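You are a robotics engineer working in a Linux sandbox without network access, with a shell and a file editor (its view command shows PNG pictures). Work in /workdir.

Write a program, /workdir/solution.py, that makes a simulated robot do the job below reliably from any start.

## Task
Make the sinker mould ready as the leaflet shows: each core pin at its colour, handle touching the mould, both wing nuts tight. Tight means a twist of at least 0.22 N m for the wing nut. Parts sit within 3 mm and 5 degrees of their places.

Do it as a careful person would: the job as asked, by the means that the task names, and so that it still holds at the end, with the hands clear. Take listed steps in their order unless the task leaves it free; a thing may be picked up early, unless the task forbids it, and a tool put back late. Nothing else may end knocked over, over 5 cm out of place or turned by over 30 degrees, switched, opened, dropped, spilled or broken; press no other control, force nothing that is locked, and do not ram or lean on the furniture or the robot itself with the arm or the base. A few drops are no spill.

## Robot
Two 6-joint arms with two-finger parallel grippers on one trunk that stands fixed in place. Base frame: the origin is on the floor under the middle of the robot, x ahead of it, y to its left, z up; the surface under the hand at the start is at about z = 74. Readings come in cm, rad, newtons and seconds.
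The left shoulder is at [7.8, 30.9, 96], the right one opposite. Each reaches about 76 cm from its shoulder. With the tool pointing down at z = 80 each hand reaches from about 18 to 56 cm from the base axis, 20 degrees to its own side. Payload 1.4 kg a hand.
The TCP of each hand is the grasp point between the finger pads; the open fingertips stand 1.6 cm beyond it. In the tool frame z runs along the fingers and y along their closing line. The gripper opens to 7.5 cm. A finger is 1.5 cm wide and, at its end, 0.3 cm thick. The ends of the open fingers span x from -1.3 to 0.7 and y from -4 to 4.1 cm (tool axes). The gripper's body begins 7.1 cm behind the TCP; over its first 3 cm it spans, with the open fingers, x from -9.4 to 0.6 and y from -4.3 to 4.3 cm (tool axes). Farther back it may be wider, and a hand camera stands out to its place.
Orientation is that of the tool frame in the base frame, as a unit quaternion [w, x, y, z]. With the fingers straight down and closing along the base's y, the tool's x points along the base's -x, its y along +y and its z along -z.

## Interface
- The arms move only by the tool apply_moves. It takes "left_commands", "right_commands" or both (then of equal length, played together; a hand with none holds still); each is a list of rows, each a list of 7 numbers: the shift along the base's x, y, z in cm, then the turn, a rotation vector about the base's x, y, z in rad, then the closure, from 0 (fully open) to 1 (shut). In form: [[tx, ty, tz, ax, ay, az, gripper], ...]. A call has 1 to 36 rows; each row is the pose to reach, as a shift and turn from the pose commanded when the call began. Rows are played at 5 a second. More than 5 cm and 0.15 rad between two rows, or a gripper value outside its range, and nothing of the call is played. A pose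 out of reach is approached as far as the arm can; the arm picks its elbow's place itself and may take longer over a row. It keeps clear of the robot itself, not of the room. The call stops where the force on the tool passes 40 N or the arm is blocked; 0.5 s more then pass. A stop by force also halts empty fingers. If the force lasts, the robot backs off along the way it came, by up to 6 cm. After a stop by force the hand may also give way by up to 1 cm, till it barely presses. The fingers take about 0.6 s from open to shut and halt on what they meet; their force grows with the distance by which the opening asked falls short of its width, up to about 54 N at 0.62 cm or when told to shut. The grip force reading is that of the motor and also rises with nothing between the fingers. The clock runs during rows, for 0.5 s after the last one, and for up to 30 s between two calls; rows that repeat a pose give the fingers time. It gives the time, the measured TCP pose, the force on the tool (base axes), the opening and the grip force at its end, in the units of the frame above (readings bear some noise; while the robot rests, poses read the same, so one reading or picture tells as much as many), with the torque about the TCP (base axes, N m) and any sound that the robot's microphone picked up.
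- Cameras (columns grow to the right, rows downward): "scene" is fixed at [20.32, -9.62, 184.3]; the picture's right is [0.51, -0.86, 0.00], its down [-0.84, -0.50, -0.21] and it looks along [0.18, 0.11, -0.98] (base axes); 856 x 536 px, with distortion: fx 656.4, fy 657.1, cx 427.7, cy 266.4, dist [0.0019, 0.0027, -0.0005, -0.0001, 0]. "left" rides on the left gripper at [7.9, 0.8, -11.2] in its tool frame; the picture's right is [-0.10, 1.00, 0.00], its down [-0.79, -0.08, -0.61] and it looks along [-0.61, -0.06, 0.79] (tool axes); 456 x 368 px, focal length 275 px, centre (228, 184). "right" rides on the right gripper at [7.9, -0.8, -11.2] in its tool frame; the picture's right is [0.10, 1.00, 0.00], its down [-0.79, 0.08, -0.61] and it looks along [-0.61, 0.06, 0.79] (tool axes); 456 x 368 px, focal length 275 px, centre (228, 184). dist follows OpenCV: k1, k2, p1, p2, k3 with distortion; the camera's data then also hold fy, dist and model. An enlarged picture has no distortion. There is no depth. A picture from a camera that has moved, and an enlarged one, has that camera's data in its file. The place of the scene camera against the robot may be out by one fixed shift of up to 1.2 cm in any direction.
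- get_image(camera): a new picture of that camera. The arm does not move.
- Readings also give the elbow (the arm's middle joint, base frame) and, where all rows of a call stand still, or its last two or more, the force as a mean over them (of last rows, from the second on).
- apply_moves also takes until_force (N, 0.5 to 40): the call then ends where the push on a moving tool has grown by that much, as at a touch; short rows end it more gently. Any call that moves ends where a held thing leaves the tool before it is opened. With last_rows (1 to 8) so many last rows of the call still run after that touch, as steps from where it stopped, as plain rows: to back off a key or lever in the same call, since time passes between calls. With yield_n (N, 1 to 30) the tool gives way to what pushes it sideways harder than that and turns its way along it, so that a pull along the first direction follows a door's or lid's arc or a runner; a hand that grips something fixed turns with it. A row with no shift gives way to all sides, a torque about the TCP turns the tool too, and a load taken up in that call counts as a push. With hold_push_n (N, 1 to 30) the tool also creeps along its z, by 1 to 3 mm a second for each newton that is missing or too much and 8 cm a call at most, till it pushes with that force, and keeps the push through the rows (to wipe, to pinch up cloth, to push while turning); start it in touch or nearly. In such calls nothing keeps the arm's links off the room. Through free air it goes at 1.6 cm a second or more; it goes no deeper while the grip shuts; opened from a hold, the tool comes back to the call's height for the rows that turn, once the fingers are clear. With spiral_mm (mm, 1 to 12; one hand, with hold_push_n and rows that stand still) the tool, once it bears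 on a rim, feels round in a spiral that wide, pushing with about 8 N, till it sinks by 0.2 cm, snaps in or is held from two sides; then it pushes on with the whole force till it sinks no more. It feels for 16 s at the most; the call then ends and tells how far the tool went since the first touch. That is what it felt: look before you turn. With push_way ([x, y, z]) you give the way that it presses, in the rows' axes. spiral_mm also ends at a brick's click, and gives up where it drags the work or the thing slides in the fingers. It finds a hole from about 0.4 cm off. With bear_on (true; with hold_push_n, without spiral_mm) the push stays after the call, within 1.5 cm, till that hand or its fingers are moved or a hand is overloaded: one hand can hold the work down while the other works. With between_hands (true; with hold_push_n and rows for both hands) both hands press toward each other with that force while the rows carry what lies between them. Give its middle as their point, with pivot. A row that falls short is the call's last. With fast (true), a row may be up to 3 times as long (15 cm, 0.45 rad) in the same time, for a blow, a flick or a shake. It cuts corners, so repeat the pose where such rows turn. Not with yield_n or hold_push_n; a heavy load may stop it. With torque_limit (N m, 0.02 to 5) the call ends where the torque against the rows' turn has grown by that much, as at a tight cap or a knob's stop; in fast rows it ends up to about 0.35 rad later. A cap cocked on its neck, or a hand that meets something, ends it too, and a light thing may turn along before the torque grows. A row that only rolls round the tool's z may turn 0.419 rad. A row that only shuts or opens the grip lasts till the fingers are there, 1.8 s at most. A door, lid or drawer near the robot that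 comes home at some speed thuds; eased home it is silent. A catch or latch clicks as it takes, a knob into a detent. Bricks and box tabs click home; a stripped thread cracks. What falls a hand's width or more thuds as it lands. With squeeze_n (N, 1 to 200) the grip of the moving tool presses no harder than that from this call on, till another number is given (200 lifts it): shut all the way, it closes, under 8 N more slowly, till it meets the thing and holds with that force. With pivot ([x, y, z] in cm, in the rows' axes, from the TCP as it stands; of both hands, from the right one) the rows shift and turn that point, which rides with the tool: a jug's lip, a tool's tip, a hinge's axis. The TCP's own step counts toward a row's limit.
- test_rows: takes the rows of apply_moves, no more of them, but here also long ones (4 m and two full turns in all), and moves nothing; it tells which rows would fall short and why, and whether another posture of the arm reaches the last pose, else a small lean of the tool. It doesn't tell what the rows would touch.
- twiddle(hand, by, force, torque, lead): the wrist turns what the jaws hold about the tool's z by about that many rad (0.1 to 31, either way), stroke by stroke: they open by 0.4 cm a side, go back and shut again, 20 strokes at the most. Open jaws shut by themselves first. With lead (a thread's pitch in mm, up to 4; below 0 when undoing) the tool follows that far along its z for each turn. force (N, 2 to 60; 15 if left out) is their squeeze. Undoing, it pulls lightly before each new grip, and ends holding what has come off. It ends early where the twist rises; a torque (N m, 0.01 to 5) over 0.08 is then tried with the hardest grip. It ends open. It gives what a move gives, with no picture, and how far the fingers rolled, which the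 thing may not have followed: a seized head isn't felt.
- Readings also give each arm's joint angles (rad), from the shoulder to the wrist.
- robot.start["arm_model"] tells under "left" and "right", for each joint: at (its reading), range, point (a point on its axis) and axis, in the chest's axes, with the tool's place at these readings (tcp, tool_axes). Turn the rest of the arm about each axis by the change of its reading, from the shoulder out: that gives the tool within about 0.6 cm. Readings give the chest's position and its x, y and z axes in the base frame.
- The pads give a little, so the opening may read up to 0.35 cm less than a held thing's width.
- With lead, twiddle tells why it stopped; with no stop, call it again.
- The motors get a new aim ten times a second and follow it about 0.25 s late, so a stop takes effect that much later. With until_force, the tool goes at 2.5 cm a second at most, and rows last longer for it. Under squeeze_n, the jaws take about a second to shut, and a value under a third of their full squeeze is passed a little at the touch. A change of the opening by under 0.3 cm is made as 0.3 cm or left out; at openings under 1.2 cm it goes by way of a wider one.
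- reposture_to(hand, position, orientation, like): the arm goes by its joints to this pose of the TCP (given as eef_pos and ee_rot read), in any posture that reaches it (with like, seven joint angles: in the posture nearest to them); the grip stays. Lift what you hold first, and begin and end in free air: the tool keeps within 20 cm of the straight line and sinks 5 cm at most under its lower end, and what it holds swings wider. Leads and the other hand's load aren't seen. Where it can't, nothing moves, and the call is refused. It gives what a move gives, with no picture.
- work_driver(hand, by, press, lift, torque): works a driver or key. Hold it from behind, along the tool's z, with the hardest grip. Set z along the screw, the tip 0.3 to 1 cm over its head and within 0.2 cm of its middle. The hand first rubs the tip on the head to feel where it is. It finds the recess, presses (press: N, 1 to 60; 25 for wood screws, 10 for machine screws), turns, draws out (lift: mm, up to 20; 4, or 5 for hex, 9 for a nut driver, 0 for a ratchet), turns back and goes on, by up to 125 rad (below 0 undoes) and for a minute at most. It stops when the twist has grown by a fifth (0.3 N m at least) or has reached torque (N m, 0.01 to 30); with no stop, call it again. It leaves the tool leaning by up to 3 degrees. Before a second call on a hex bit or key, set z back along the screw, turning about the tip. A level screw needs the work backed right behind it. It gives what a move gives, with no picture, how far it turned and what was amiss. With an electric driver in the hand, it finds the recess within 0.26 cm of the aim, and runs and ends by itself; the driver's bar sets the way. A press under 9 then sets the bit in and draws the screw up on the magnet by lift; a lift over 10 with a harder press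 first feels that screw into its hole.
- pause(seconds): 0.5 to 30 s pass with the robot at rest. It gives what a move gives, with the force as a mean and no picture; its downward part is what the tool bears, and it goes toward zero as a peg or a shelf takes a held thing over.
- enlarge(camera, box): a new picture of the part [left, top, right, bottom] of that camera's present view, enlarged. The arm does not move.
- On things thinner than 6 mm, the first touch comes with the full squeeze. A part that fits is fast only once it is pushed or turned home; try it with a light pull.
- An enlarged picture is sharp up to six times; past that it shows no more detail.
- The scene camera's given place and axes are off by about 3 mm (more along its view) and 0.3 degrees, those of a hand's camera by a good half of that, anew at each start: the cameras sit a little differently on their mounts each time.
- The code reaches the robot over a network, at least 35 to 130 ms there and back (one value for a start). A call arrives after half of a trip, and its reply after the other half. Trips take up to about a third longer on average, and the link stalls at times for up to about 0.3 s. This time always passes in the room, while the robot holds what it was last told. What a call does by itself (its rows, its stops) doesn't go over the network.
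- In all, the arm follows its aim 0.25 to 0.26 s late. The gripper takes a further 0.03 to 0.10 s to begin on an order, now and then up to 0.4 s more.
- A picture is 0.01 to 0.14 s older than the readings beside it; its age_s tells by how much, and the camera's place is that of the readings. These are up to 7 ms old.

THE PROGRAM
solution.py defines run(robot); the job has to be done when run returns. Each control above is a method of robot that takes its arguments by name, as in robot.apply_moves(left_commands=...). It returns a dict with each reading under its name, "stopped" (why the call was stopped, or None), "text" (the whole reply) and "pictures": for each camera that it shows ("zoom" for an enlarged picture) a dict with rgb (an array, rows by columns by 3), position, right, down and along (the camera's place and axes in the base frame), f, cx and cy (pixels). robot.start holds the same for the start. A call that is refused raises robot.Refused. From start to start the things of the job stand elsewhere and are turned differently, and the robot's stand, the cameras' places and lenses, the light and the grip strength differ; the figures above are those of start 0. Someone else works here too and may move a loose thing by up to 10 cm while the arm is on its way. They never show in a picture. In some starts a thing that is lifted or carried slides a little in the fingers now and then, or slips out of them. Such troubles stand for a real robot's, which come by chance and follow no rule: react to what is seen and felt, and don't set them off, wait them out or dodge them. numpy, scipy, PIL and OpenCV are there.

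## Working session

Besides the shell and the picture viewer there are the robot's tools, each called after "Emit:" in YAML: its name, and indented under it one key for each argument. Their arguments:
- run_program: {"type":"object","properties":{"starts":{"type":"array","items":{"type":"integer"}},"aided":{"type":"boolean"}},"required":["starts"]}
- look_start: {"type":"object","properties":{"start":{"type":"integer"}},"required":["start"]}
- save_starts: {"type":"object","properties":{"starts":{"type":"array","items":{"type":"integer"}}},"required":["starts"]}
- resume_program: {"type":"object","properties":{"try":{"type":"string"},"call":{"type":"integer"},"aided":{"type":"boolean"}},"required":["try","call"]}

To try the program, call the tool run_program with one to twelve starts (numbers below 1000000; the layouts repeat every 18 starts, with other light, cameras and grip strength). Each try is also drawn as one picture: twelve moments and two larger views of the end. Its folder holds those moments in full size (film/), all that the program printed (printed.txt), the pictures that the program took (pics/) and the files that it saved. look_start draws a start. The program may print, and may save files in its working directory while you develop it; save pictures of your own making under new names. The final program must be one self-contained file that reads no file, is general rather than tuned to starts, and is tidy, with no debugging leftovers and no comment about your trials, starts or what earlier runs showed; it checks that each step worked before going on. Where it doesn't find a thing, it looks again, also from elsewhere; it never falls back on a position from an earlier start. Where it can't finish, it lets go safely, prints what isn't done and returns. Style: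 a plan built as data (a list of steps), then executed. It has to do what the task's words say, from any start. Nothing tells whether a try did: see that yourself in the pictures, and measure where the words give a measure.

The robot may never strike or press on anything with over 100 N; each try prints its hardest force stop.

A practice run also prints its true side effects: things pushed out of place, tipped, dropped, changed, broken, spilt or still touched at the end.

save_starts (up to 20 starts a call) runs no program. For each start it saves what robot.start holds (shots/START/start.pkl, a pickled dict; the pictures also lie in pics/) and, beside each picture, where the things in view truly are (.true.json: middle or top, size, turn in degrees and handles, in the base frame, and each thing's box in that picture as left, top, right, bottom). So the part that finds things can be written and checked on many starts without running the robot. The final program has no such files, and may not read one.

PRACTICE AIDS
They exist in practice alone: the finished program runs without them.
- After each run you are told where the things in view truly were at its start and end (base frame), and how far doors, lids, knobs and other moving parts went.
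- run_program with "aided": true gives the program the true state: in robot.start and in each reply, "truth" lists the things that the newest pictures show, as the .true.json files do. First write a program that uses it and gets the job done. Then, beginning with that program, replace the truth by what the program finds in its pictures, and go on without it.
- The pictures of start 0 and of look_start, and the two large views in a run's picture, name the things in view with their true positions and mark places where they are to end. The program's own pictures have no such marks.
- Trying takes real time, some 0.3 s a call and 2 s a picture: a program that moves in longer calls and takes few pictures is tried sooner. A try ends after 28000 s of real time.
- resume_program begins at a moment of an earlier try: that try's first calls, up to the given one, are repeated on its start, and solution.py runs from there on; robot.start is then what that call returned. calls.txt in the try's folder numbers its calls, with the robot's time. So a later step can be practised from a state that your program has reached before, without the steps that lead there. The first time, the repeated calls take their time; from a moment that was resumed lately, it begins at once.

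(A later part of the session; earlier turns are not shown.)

Emit:
run_program:
  starts: [0,16]
  aided: true

```text
start 0: the program ran to its end; ended at 97 s after 97 calls; force stops 0; side effects: none; picture: runs/010_start0/film.png
truly, at the start (base frame, cm): sinker mould middle [46.7, -4.0, 77.1], turned -92.0 degrees; blue core pin middle [48.0, 27.7, 76.8], turned -90.0 degrees; red core pin middle [48.0, 31.3, 76.8], turned -90.0 degrees; yellow core pin middle [48.0, 34.9, 76.8], turned -90.0 degrees; red core pin middle [47.9, 16.9, 76.8], turned -90.0 degrees; blue core pin middle [48.0, 24.1, 76.8], turned -90.0 degrees; yellow core pin middle [47.9, 20.5, 76.8], turned -90.0 degrees; brass dowel middle [56.5, 29.9, 76.6], turned 90.0 degrees; brass dowel middle [41.0, 37.7, 76.6], turned 139.0 degrees; mould top middle [52.0, -36.5, 76.9], turned -98.0 degrees; thick washer middle [44.4, -25.3, 76.1], turned 82.0 degrees; thick washer middle [43.7, -30.3, 76.1], turned 82.0 degrees; wing nut middle [37.1, -37.2, 74.8], turned 77.0 degrees; wing nut middle [43.2, -47.1, 76.2], turned 52.0 degrees; clamp board middle [47.5, -35.9, 75.2], turned -98.0 degrees; pin board middle [49.3, 25.9, 75.5], turned -90.0 degrees
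truly, at the end (base frame, cm): sinker mould middle [46.7, -3.9, 77.1], turned -92.0 degrees; blue core pin middle [48.0, 27.7, 76.8], turned -90.0 degrees; red core pin middle [48.0, 31.3, 76.8], turned -90.0 degrees; yellow core pin middle [48.0, 34.9, 76.8], turned -90.0 degrees; red core pin middle [47.9, 16.9, 76.8], turned -90.0 degrees; blue core pin middle [48.0, 24.1, 76.8], turned -90.0 degrees; yellow core pin middle [47.9, 20.5, 76.8], turned -90.0 degrees; brass dowel middle [56.5, 29.9, 76.6], turned 90.0 degrees; brass dowel middle [41.0, 37.7, 76.6], turned 139.0 degrees; mould top middle [52.0, -36.5, 76.9], turned -98.0 degrees; thick washer middle [44.4, -25.3, 76.1], turned 82.0 degrees; thick washer middle [43.7, -30.3, 76.1], turned 82.0 degrees; wing nut middle [43.2, -47.1, 76.2], turned 52.0 degrees; clamp board middle [47.5, -35.9, 75.2], turned -98.0 degrees; pin board middle [49.3, 25.9, 75.5], turned -90.0 degrees; leaflet middle [76.0, -5.1, 87.3], turned -87.0 degrees
left go err [ 0.53  0.23 -0.55] [ 1.375 -1.375  2.406] cmd-read [-0.213 -0.122  0.587] F [-3.1, -0.8, -4.2]
right go err [ 0.37 -0.05 -0.22] [ 0.344 -0.688  3.784] cmd-read [-0.011 -0.195  1.127] F [-0.9, -0.1, -4.8]
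right go err [-1.12 -0.27  1.41] [-0.575  0.825 -1.315] cmd-read [ 1.109  0.075 -0.283] F [-8.4, -3.2, -0.3]
right go err [ 0.24 -0.36  0.09] [-0.441 -0.441 -1.534] cmd-read [ 0.869  0.435 -0.373] F [-8.0, -1.9, 1.6]
right go err [ 0.44 -0.08  0.18] [-0.357 -0.794 -1.182] cmd-read [ 0.429  0.515 -0.553] F [-9.6, -2.9, 1.7]
[ 48.54 -18.78  78.27] [-10.2, -1.6, 0.8] [[46.7, -4.0, 77.1, -92.0]]
[ 48.79 -17.11  78.37] [-11.1, -2.5, 1.1] [[46.7, -4.0, 77.1, -92.0]]
[ 48.77 -16.4   78.4 ] [-9.9, -5.7, 1.3] [[46.7, -4.0, 77.1, -92.0]]
[ 48.76 -16.2   78.4 ] [-10.2, -8.7, 1.6] [[46.7, -4.0, 77.1, -92.0]]
[ 48.76 -16.12  78.41] [-10.2, -12.2, 2.7] [[46.7, -4.0, 77.1, -92.0]]
[ 48.72 -16.05  78.49] [-9.7, -14.3, 2.9] [[46.7, -4.0, 77.1, -92.0]]

start 16: the program ran to its end; ended at 76 s after 73 calls; force stops 0; side effects: none; picture: runs/010_start16/film.png
truly, at the start (base frame, cm): sinker mould middle [44.6, 1.4, 77.1], turned -93.0 degrees; blue core pin middle [46.7, 33.2, 76.8], turned -97.0 degrees; red core pin middle [47.1, 36.8, 76.8], turned -97.0 degrees; yellow core pin middle [47.5, 40.4, 76.8], turned -97.0 degrees; red core pin middle [45.4, 22.5, 76.8], turned -97.0 degrees; blue core pin middle [46.2, 29.6, 76.8], turned -97.0 degrees; yellow core pin middle [45.8, 26.1, 76.8], turned -97.0 degrees; brass dowel middle [55.4, 34.4, 76.6], turned 83.0 degrees; brass dowel middle [57.0, -2.6, 75.4], turned 12.0 degrees; mould top middle [55.1, -34.9, 76.9], turned -109.0 degrees; thick washer middle [49.9, -22.5, 76.1], turned 71.0 degrees; thick washer middle [48.2, -27.2, 76.1], turned 71.0 degrees; wing nut middle [40.6, -29.1, 74.8], turned -104.0 degrees; wing nut middle [38.5, -37.2, 74.8], turned 87.0 degrees; pin board middle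 [47.7, 31.3, 75.5], turned -97.0 degrees; clamp board middle [50.9, -33.4, 75.2], turned -109.0 degrees
truly, at the end (base frame, cm): sinker mould middle [44.6, 1.4, 77.1], turned -93.0 degrees; blue core pin middle [46.7, 33.2, 76.8], turned -97.0 degrees; red core pin middle [47.1, 36.8, 76.8], turned -97.0 degrees; yellow core pin middle [47.5, 40.4, 76.8], turned -97.0 degrees; red core pin middle [45.4, 22.5, 76.8], turned -97.0 degrees; blue core pin middle [46.2, 29.6, 76.8], turned -97.0 degrees; yellow core pin middle [45.8, 26.1, 76.8], turned -97.0 degrees; brass dowel middle [55.4, 34.4, 76.6], turned 83.0 degrees; brass dowel middle [57.0, -2.6, 75.4], turned 12.0 degrees; mould top middle [55.1, -34.9, 76.9], turned -109.0 degrees; thick washer middle [49.9, -22.5, 76.1], turned 71.0 degrees; thick washer middle [48.2, -27.2, 76.1], turned 71.0 degrees; wing nut middle [40.6, -29.1, 74.8], turned -104.0 degrees; wing nut middle [38.5, -37.2, 74.8], turned 87.0 degrees; pin board middle [47.7, 31.3, 75.5], turned -97.0 degrees; clamp board middle [50.9, -33.4, 75.2], turned -109.0 degrees
left go err [ 0.5  -0.03 -1.02] [1.26  0.917 1.146] cmd-read [-0.82  -0.13   0.334] F [6.1, -0.9, 1.2]
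right go err [ 0.3   0.05 -0.26] [ 0.802 -1.948  2.52 ] cmd-read [-0.331 -0.015  0.587] F [-2.9, 0.0, -1.8]
right go err [-1.18 -0.24  0.86] [-0.292  2.318 -0.601] cmd-read [ 0.849  0.225 -0.273] F [-6.6, -1.7, -0.7]
right go err [0.03 0.04 0.05] [-0.233  0.13  -1.286] cmd-read [ 0.819  0.185 -0.323] F [-7.9, -2.9, -0.4]
right go err [0.38 0.11 0.14] [-0.014 -0.555 -1.151] cmd-read [ 0.439  0.075 -0.463] F [-5.1, -1.2, 0.8]
[ 46.37 -13.63  78.3 ] [-7.7, -3.4, 1.6] [[44.6, 1.4, 77.1, -93.0]]
[ 46.71 -11.94  78.27] [-8.5, -3.5, 2.1] [[44.6, 1.4, 77.1, -93.0]]
[ 46.7  -11.49  78.34] [-8.8, -6.7, 2.4] [[44.6, 1.4, 77.1, -93.0]]
[ 46.68 -11.34  78.36] [-7.4, -9.0, 1.8] [[44.6, 1.4, 77.1, -93.0]]
[ 46.68 -11.2   78.4 ] [-8.4, -12.4, 3.3] [[44.6, 1.4, 77.1, -93.0]]
[ 46.73 -11.02  78.44] [-8.3, -15.4, 2.8] [[44.6, 1.4, 77.1, -93.0]]
```

```bash
cd /workdir; ls; ls dev; wc -l dev/*.py
```

```text
dev
pics
runs
shots
solution.py
start0
__pycache__
armerr.py
armfit.py
ba.py
edges0.py
kin0.py
lib0.py
lib1.py
mont.py
p10_geom.py
p20_arm.py
p30_vision.py
pl.py
pm.py
rect.py
   34 dev/armerr.py
   39 dev/armfit.py
   82 dev/ba.py
   83 dev/edges0.py
   23 dev/kin0.py
   57 dev/lib0.py
   21 dev/lib1.py
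   15 dev/mont.py
   84 dev/p10_geom.py
   41 dev/p20_arm.py
  242 dev/p30_vision.py
    9 dev/pl.py
   47 dev/pm.py
   19 dev/rect.py
  796 total
```

```bash
cd /workdir/dev; cat p10_geom.py p20_arm.py p30_vision.py pm.py
```

```text
import math

import cv2
import numpy as np

# ---------------------------------------------------------------- geometry

EX, EY, EZ = np.eye(3)
rad, deg = math.radians, math.degrees


def vec(*a):
    return np.array(a, float)


def norm(v):
    return float(np.linalg.norm(v))


def unit(v):
    v = np.asarray(v, float)
    return v / np.maximum(np.linalg.norm(v, axis=-1, keepdims=True), 1e-12)


def rot(v):
    """Rotation matrix of a rotation vector."""
    return cv2.Rodrigues(np.asarray(v, float))[0]


def rotvec(R):
    """Rotation vector of a rotation matrix."""
    w = vec(R[2, 1] - R[1, 2], R[0, 2] - R[2, 0], R[1, 0] - R[0, 1]) / 2
    s, c = norm(w), (np.trace(R[:3, :3]) - 1) / 2
    if c < -0.9:
        return cv2.Rodrigues(np.ascontiguousarray(R[:3, :3]))[0].ravel()
    return w * (math.atan2(s, c) / s if s > 1e-12 else 1.0)


def frame(p=(0, 0, 0), R=None):
    T = np.eye(4)
    T[:3, 3] = p
    if R is not None:
        T[:3, :3] = R[:3, :3]
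    return T


def inv(T):
    return frame(-T[:3, :3].T @ T[:3, 3], T[:3, :3].T)


def apply(T, P):
    return np.asarray(P, float) @ T[:3, :3].T + T[:3, 3]


def flat(x, y, z, yaw):
    return frame((x, y, z), rot(EZ * yaw))


def yaw_of(T):
    return math.atan2(T[1, 0], T[0, 0])


def tilt_of(T):
    return math.acos(np.clip(T[2, 2], -1, 1))


def wrap(a, period=2 * math.pi):
    return (a + period / 2) % period - period / 2


def nudge(T, d):
    """T shifted by d[:3] and turned by d[3:] about its own origin, both in the outer frame's axes."""
    return frame(T[:3, 3] + d[:3], rot(d[3:]) @ T[:3, :3])


def gap(A, B):
    """The nudge that takes B to A."""
    return np.r_[A[:3, 3] - B[:3, 3], rotvec(A[:3, :3] @ B[:3, :3].T)]


def turn_between(a, b):
    """Smallest rotation that takes direction a to direction b."""
    w = np.cross(a, b)
    return rot(unit(w) * math.atan2(norm(w), float(np.dot(a, b))))
# ---------------------------------------------------------------- arm kinematics

DOWN = np.diag([-1.0, 1.0, -1.0])
SIDE = {'left': 1, 'right': -1}
UPPER, FORE, WRIST, TOOL = 26.4, vec(24.5, 0, 6), 7.4, vec(4.4, 0, 16.63)


def shoulder(hand):
    return vec(6, 30 * SIDE[hand], 96)


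def forward(hand, q):
    """Tool frame and the six joint axes (point, direction) for joint angles q."""
    p, R, axes = shoulder(hand), np.eye(3), []
    links = ((vec(0, 0, 0), EZ), (vec(2, 0, 0), EY), (UPPER * EZ, EY), (FORE, EY), (-WRIST * EZ, EX), (vec(0, 0, 0), -EZ))
    for angle, (link, axis) in zip(q, links):
        p = p + R @ link
        axes.append((p, R @ axis))
        R = R @ rot(axis * angle)
    R = R @ DOWN
    return frame(p + R @ TOOL, R), axes


def inverse(hand, T):
    """Joint angles for a tool frame, and the stretch of the arm in cm (51.6 when straight)."""
    W = T[:3, 3] - T[:3, :3] @ TOOL - shoulder(hand)
    swing = math.atan2(W[1], W[0])
    Q = rot(-EZ * swing) @ T[:3, :3]
    pitch, side = math.atan2(Q[0, 2], -Q[2, 2]), math.asin(np.clip(Q[1, 2], -1, 1))
    r, h = math.hypot(W[0], W[1]) - 2 - WRIST * math.sin(pitch), W[2] + WRIST * math.cos(pitch)
    span, fore = math.hypot(r, h), norm(FORE)
    up = math.atan2(h, r) + math.acos(np.clip((UPPER ** 2 + span ** 2 - fore ** 2) / (2 * UPPER * span), -1, 1))
    rise = math.atan2(h - UPPER * math.sin(up), r - UPPER * math.cos(up)) - math.atan2(FORE[2], FORE[0])
    Q = (rot(-EY * pitch) @ rot(EX * side) @ DOWN).T @ Q
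    q2 = math.pi / 2 - up
    return vec(swing, q2, -rise - q2, rise - pitch, side, math.atan2(Q[1, 0], Q[0, 0])), span


def jacobian(hand, q):
    T, axes = forward(hand, q)
    return np.array([np.r_[np.cross(a, T[:3, 3] - p), a] for p, a in axes]).T
# ---------------------------------------------------------------- model-based vision

# What an edge looks like from outside to inside, over the channels red, green, blue, yellowness, colourfulness.
ANY, BRIGHT, DARK = np.zeros(5), vec(0.6, 0.6, 0.6, 0, 0), vec(-0.6, -0.6, -0.6, 0, 0)
BRASS, GREY, COLOUR = vec(0, 0, 0, 1, 0), vec(0, 0, 0.5, -1, -0.5), vec(0, 0, 0, 0, 1)


class Solid:
    """A convex piece. With a look, its outline counts as an edge of the shape."""

    def __init__(self, points, look=None):
        self.points, self.look = np.asarray(points, float), look
        self.planes = np.unique(np.round(ConvexHull(self.points).equations, 4), axis=0)
        self.middle = (self.points.max(0) + self.points.min(0)) / 2
        self.radius = np.linalg.norm(self.points - self.middle, axis=1).max()

    def blocks(self, eye, ray, far, grow):
        """Which of the rays from the eye enter the piece before they are `far` long."""
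        to = self.middle - eye
        hit = to @ to - (ray @ to) ** 2 < (self.radius + abs(grow)) ** 2
        if hit.any():
            rate = ray[hit] @ self.planes[:, :3].T
            t = (grow - self.planes[:, 3] - self.planes[:, :3] @ eye) / np.where(abs(rate) < 1e-9, 1e-9, rate)
            enter, leave = np.where(rate < 0, t, -1e9).max(1), np.where(rate >= 0, t, 1e9).min(1)
            hit[hit] = (enter < leave) & (enter < far[hit]) & (leave > 0)
        return hit

    def distance(self, P):
        """A lower bound of the points' distances from the piece, below 0 inside it."""
        return (P @ self.planes[:, :3].T + self.planes[:, 3]).max(-1)


def box(x, y, z, look=None):
    return Solid([(a, b, c) for a in x for b in y for c in z], look)


def turned(profile, at=(0, 0, 0), axis=EZ, look=None, n=32):
    """A body of revolution from (height, radius) pairs."""
    R = turn_between(EZ, axis)
    angles = np.arange(n) * 2 * math.pi / n
    return Solid([at + R @ vec(r * math.cos(a), r * math.sin(a), h) for h, r in profile for a in angles], look)


def line(a, b, faces, inward=(0, 0, 0), look=ANY, weight=1.0, step=0.3):
    """Edge samples as rows: point, tangent, the normals of two faces, the inward side, look, weight."""
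    a, b = np.array(a, float), np.array(b, float)
    n = max(2, round(norm(b - a) / step))
    return [np.r_[a + (b - a) * (i + 0.5) / n, unit(b - a), faces[0], faces[-1], inward, look, weight] for i in range(n)]


def ring(middle, r, look=ANY, weight=1.0, n=20, normal=EZ, long=None):
    rows = []
    for a in (np.arange(n) + 0.5) * 2 * math.pi / n:
        c, s = math.cos(a), math.sin(a)
        if long is None or abs(c) > 0.5:
            out, along = vec(r * c, (long or r) * s, 0), vec(-r * s, (long or r) * c, 0)
            rows.append(np.r_[middle + out, unit(along), normal, normal, -out, look, weight])
    return rows


class Shape:
    """A rigid thing: convex pieces, and edges marked on them."""

    def __init__(self, solids, marks=()):
        self.solids, self.marks = solids, np.array(marks).reshape(-1, 21)
        self.points = np.vstack([s.points for s in solids])
        self.radius = np.linalg.norm(self.points, axis=1).max()

    def blocks(self, T, eye, P, grow):
        ray = (P - eye) @ T[:3, :3]
        far, eye = np.linalg.norm(ray, axis=1), apply(inv(T), eye)
        return np.any([s.blocks(eye, ray / far[:, None], far - 0.05, grow) for s in self.solids], axis=0)

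    def distance(self, T, P):
        P = apply(inv(T), P)
        return np.min([s.distance(P) for s in self.solids], axis=0)


class View:
    """A picture, with the camera's frame in whatever frame the fit is made."""

    def __init__(self, picture, camera):
        self.rgb, self.f, self.centre = picture['rgb'], picture['f'], vec(picture['cx'], picture['cy'])
        self.camera = camera
        self.size = vec(*self.rgb.shape[1::-1])
        c = cv2.GaussianBlur(self.rgb.astype(np.float32), (0, 0), 0.8)
        r, g, b = cv2.split(c)
        top = np.maximum(np.maximum(r, g), b)
        self.channels = [r, g, b, 200 * (g - b) / (g + b + 20), top - np.minimum(np.minimum(r, g), b)]

    def moved(self, camera):
        other = copy.copy(self)
        other.camera = camera
        return other

    def project(self, P):
        X = apply(inv(self.camera), P)
        return self.centre + self.f * X[..., :2] / np.maximum(X[..., 2:], 0.1)

    def ray(self, pixel):
        pixel = np.asarray(pixel, float)
        return np.concatenate([(pixel - self.centre) / self.f, np.ones(pixel.shape[:-1] + (1,))], -1) @ self.camera[:3, :3].T

    def on_level(self, pixel, z):
        ray, eye = self.ray(pixel), self.camera[:3, 3]
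        return eye + ray * (z - eye[2]) / np.minimum(ray[..., 2:], -1e-3)

    def inside(self, pixel, margin=3):
        return ((pixel > margin) & (pixel < self.size - margin)).all(-1)

    def sample(self, pixel):
        """The channels at an array (a, b, 2) of picture points."""
        at = (pixel - 0.5).astype(np.float32)
        return np.stack([cv2.remap(c, at, None, cv2.INTER_LINEAR, borderMode=cv2.BORDER_REPLICATE) for c in self.channels], -1)


def outline(view, solid, T, spacing=4.0):
    """Points on a convex piece's outline, with the picture's inward normals there."""
    u = view.project(apply(T, solid.points))
    hull = cv2.convexHull(u.astype(np.float32), returnPoints=False).ravel()
    hull = np.r_[hull, hull[0]]
    side = np.diff(u[hull], axis=0)
    run = np.r_[0, np.cumsum(np.linalg.norm(side, axis=1) + 1e-9)]
    count = int(np.clip(run[-1] / spacing, 12, 140))
    s = (np.arange(count) + 0.5) * run[-1] / count
    i = np.searchsorted(run, s) - 1
    t = ((s - run[i]) / (run[i + 1] - run[i]))[:, None]
    return solid.points[hull[i]] * (1 - t) + solid.points[hull[i + 1]] * t, unit(side[i])[:, ::-1] * (-1, 1)


def edges(view, shape, T, others=()):
    """The shape's edge points that show: in its own frame, with picture normals, looks and weights."""
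    eye = view.camera[:3, 3]
    own_eye = apply(inv(T), eye)
    found = [np.zeros((0, 11))]
    if len(shape.marks):
        M = shape.marks
        back = unit(own_eye - M[:, :3])
        M = M[np.maximum((back * M[:, 6:9]).sum(1), (back * M[:, 9:12]).sum(1)) > 0.12]
        M = M[~shape.blocks(T, eye, apply(T, M[:, :3]), -0.06)]
        u, along, inward = (view.project(apply(T, M[:, :3] + 0.01 * d)) for d in (0, M[:, 3:6], M[:, 12:15]))
        n = unit(along - u)[:, ::-1] * (1, -1)
        found.append(np.c_[M[:, :3], n * np.where((n * (inward - u)).sum(1) < 0, -1, 1)[:, None], M[:, 15:]])
    for solid in shape.solids:
        if solid.look is not None:
            P, n = outline(view, solid, T)
            free = np.ones(len(P), bool)
            for other in shape.solids:
                if other is not solid:
                    free &= ~other.blocks(own_eye, unit(P - own_eye), np.full(len(P), 1e3), 0.02)
            found.append(np.c_[P, n, np.tile(solid.look, (len(P), 1)), np.ones(len(P))][free])
    E = np.vstack(found)
    E = E[view.inside(view.project(apply(T, E[:, :3])))]
    for other, frame_of_other in others:
        E = E[~other.blocks(frame_of_other, eye, apply(T, E[:, :3]), 0.07)]
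    return E


def contrast(slope, look):
    """How strongly the slopes (point, step, channel) show edges of the points' looks."""
    signed = np.maximum((slope * look[:, None]).sum(-1), 0)
    return np.where(look.any(1)[:, None], signed, np.linalg.norm(slope[..., :3], axis=-1))


def seek(view, u, n, look, reach):
    """For each edge point, the offset along its normal to the best edge within reach, and that edge's strength."""
    step = max(0.5, reach / 12)
    k = np.arange(-reach - 2 * step, reach + 2.01 * step, step)
    along = n[:, ::-1] * (1, -1)
    profile = sum(view.sample(u[:, None] + k[None, :, None] * n[:, None] + j * along[:, None]) for j in (-1.5, 0, 1.5)) / 3
    m = contrast(profile[:, 2:] - profile[:, :-2], look) / math.sqrt(2 * step)
    k = k[2:-2]
    a, b, c = m[:, :-2], m[:, 1:-1], m[:, 2:]
    score = (b > a) * (b >= c) * b * np.exp(-0.5 * (k / (0.7 * reach)) ** 2)
    best = np.arange(len(u)), score.argmax(1)
    a, b, c = a[best], b[best], c[best]
    return k[best[1]] + step * np.clip(0.5 * (a - c) / np.minimum(a - 2 * b + c, -1e-6), -0.5, 0.5), b * (score[best] > 0)


def motion(view, T, E):
    """How far each edge point moves along its normal, in pixels, for a nudge of T."""
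    P = apply(T, E[:, :3])
    X = apply(inv(view.camera), P)
    g = np.c_[E[:, 3:5], -(E[:, 3:5] * X[:, :2]).sum(1) / X[:, 2]] * (view.f / X[:, 2:]) @ view.camera[:3, :3].T
    return np.c_[g, np.cross(P - T[:3, 3], g)]


Fit = namedtuple('Fit', 'T quality count information pull')


def fit(views, shape, T, spread, others=(), reaches=(8, 5, 3, 2, 2), start=None):
    """Fits the shape's pose to the views. spread is the covariance of the nudge from T that is thought likely.

    quality is the share of the edge points that found an edge where they belong; information and pull are the
    normal equations of the pictures alone, for a nudge of the fitted pose."""
    prior, expected = np.linalg.inv(spread), T
    T = T if start is None else start
    for reach in reaches:
        seen = []
        for view in views:
            E = edges(view, shape, T, others)
            if len(E):
                u = view.project(apply(T, E[:, :3]))
                offset, strength = seek(view, u, E[:, 3:5], E[:, 5:10], reach)
                seen.append((view, E, u + offset[:, None] * E[:, 3:5], strength))
        if not seen:
            return Fit(expected, 0.0, 0, np.zeros((6, 6)), np.zeros(6))
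        strength = np.concatenate([s[3] for s in seen])
        weight = np.concatenate([s[1][:, 10] for s in seen])
        for _ in range(4):
            r = np.concatenate([((m - view.project(apply(T, E[:, :3]))) * E[:, 3:5]).sum(1) for view, E, m, _ in seen])
            J = np.vstack([motion(view, T, E) for view, E, _, _ in seen])
            w = weight * np.minimum(strength / 12, 1) / (1 + (r / (0.35 * reach)) ** 2) ** 2 * min(1, 150 / len(r))
            H, g = J.T @ (J * w[:, None]), J.T @ (w * r)
            step = np.linalg.solve(H + prior, g + prior @ gap(expected, T))
            T, g = nudge(T, step), g - H @ step
    good = (abs(r) < 0.5 * reaches[-1]) & (strength > 4)
    return Fit(T, float(weight @ good / weight.sum()), int(good.sum()), H, g)


def spread_of(shift, turn, R=np.eye(3)):
    """Covariance of a nudge from its standard deviations (cm, degrees) along the axes R."""
    S = np.zeros((6, 6))
    S[:3, :3] = R[:3, :3] @ np.diag(np.ones(3) * np.square(shift)) @ R[:3, :3].T
    S[3:, 3:] = R[:3, :3] @ np.diag(np.ones(3) * np.square(np.radians(turn))) @ R[:3, :3].T
    return S


def slide(view, shape, T, reach, others=(), step=1.0):
    """The pose, shifted across the view by up to reach pixels, at which the shape's edges match best, and a score."""
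    E = edges(view, shape, T, others)
    if len(E) < 8:
        return T, 0.0
    E = E[np.linspace(0, len(E) - 1, min(len(E), 120)).astype(int)]
    u = view.project(apply(T, E[:, :3]))
    k = np.arange(-reach, reach + 0.01, step)
    grid = np.stack(np.meshgrid(k, k), -1).reshape(-1, 2)
    at, across = u[:, None] + grid, E[:, None, 3:5] * max(1.0, 0.75 * step)
    score = E[:, 10] @ np.minimum(contrast(view.sample(at + across) - view.sample(at - across), E[:, 5:10]), 30) / E[:, 10].sum()
    best = (score * (1 - 0.1 * (grid ** 2).sum(1) / reach ** 2)).argmax()
    depth = apply(inv(view.camera), apply(T, E[:, :3]))[:, 2].mean()
    return nudge(T, np.r_[view.camera[:3, :2] @ grid[best] * depth / view.f, 0, 0, 0]), float(score[best])
"parametric shapes for geometry calibration"
import sys,pickle,copy,time,glob; sys.path.insert(0,'/workdir/dev')
from collections import namedtuple
from scipy.spatial import ConvexHull,cKDTree
from p10_geom import *
from lib0 import Rq
exec(open('/workdir/dev/p20_arm.py').read());exec(open('/workdir/dev/p30_vision.py').read())
np.set_printoptions(precision=3,suppress=True,linewidth=170)
def camT(p):
    U,_,V=np.linalg.svd(np.array([p['right'],p['down'],p['along']]).T);return frame(p['position'],U@V)
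def draw(v,items,sc=1,crop=None,others=()):
    im=cv2.resize(v.rgb[...,::-1],None,fx=sc,fy=sc,interpolation=cv2.INTER_CUBIC).copy();U=[]
    for sh,T in items:
        u=v.project(apply(T,edges(v,sh,T,others)[:,:3]));U.append(u)
        for w in u: cv2.circle(im,tuple(int(x) for x in (w*sc-.5)*16),12,(0,255,0),-1,cv2.LINE_AA,4)
    if crop:
        c=(np.vstack(U).mean(0)*sc).astype(int) if len(np.vstack(U)) else np.array([0,0]);im=np.pad(im,((crop,crop),(crop,crop),(0,0)))[c[1]+crop//2:c[1]+crop//2+crop,c[0]+crop//2:c[0]+crop//2+crop]
    return im
def grid(ims,cols,out='/tmp/m.png'):
    H=max(i.shape[0] for i in ims);W=max(i.shape[1] for i in ims);M=np.zeros((-(-len(ims)//cols)*H,cols*W,3),np.uint8)
    for k,i in enumerate(ims): M[k//cols*H:k//cols*H+i.shape[0],k%cols*W:k%cols*W+i.shape[1]]=i
    cv2.imwrite(out,M)
def bundle(build,q,obs,reaches=(6,4,3,3,2,2),fix=(),pw=100):
    "obs: dict(views,T,T0,spread,arg)"
    keys=[k for k in q if k not in fix]
    for L in reaches:
        N=len(keys)+6*len(obs);H=np.eye(N)*1e-6;H[:len(keys),:len(keys)]+=np.eye(len(keys))*pw;g=np.zeros(N);rs=[];cache={}
        def B(k,arg):
            if (k,arg) not in cache: cache[k,arg]=build(q if k is None else {**q,k:q[k]+.01},*arg)
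            return cache[k,arg]
        for i,o in enumerate(obs):
            sl=slice(len(keys)+6*i,len(keys)+6*i+6);P=np.linalg.inv(o['spread']);H[sl,sl]+=P;g[sl]+=P@gap(o['T0'],o['T'])
            for vi,v in enumerate(o['views']):
                arg=o['args'][vi] if 'args' in o else ()
                E=edges(v,B(None,arg),o['T'],o.get('others',()))
                if len(E)<5: continue
                u=v.project(apply(o['T'],E[:,:3]));r,s=seek(v,u,E[:,3:5],E[:,5:10],L)
                J=np.zeros((len(r),N));J[:,sl]=motion(v,o['T'],E)
                for k,key in enumerate(keys):
                    E2=edges(v,B(key,arg),o['T'],o.get('others',()));u2=v.project(apply(o['T'],E2[:,:3]))
                    d,j=cKDTree(np.c_[u2,10*E2[:,3:5]]).query(np.c_[u,10*E[:,3:5]])
                    J[:,k]=np.clip(((u2[j]-u)*unit(E[:,3:5]+E2[j,3:5])).sum(1)/.01,-200,200)*(d<4)
                w=E[:,10]*np.minimum(s/12,1)/(1+(r/(L*.4))**2)**2;H+=J.T@(J*w[:,None]);g+=J.T@(w*r);rs.append(np.median(abs(r)))
        d=np.linalg.solve(H,g)
        for k,x in zip(keys,d): q[k]+=x
        for i,o in enumerate(obs): o['T']=nudge(o['T'],d[len(keys)+6*i:][:6])
    print({k:round(float(x),3) for k,x in q.items()},np.round(rs,2))
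```

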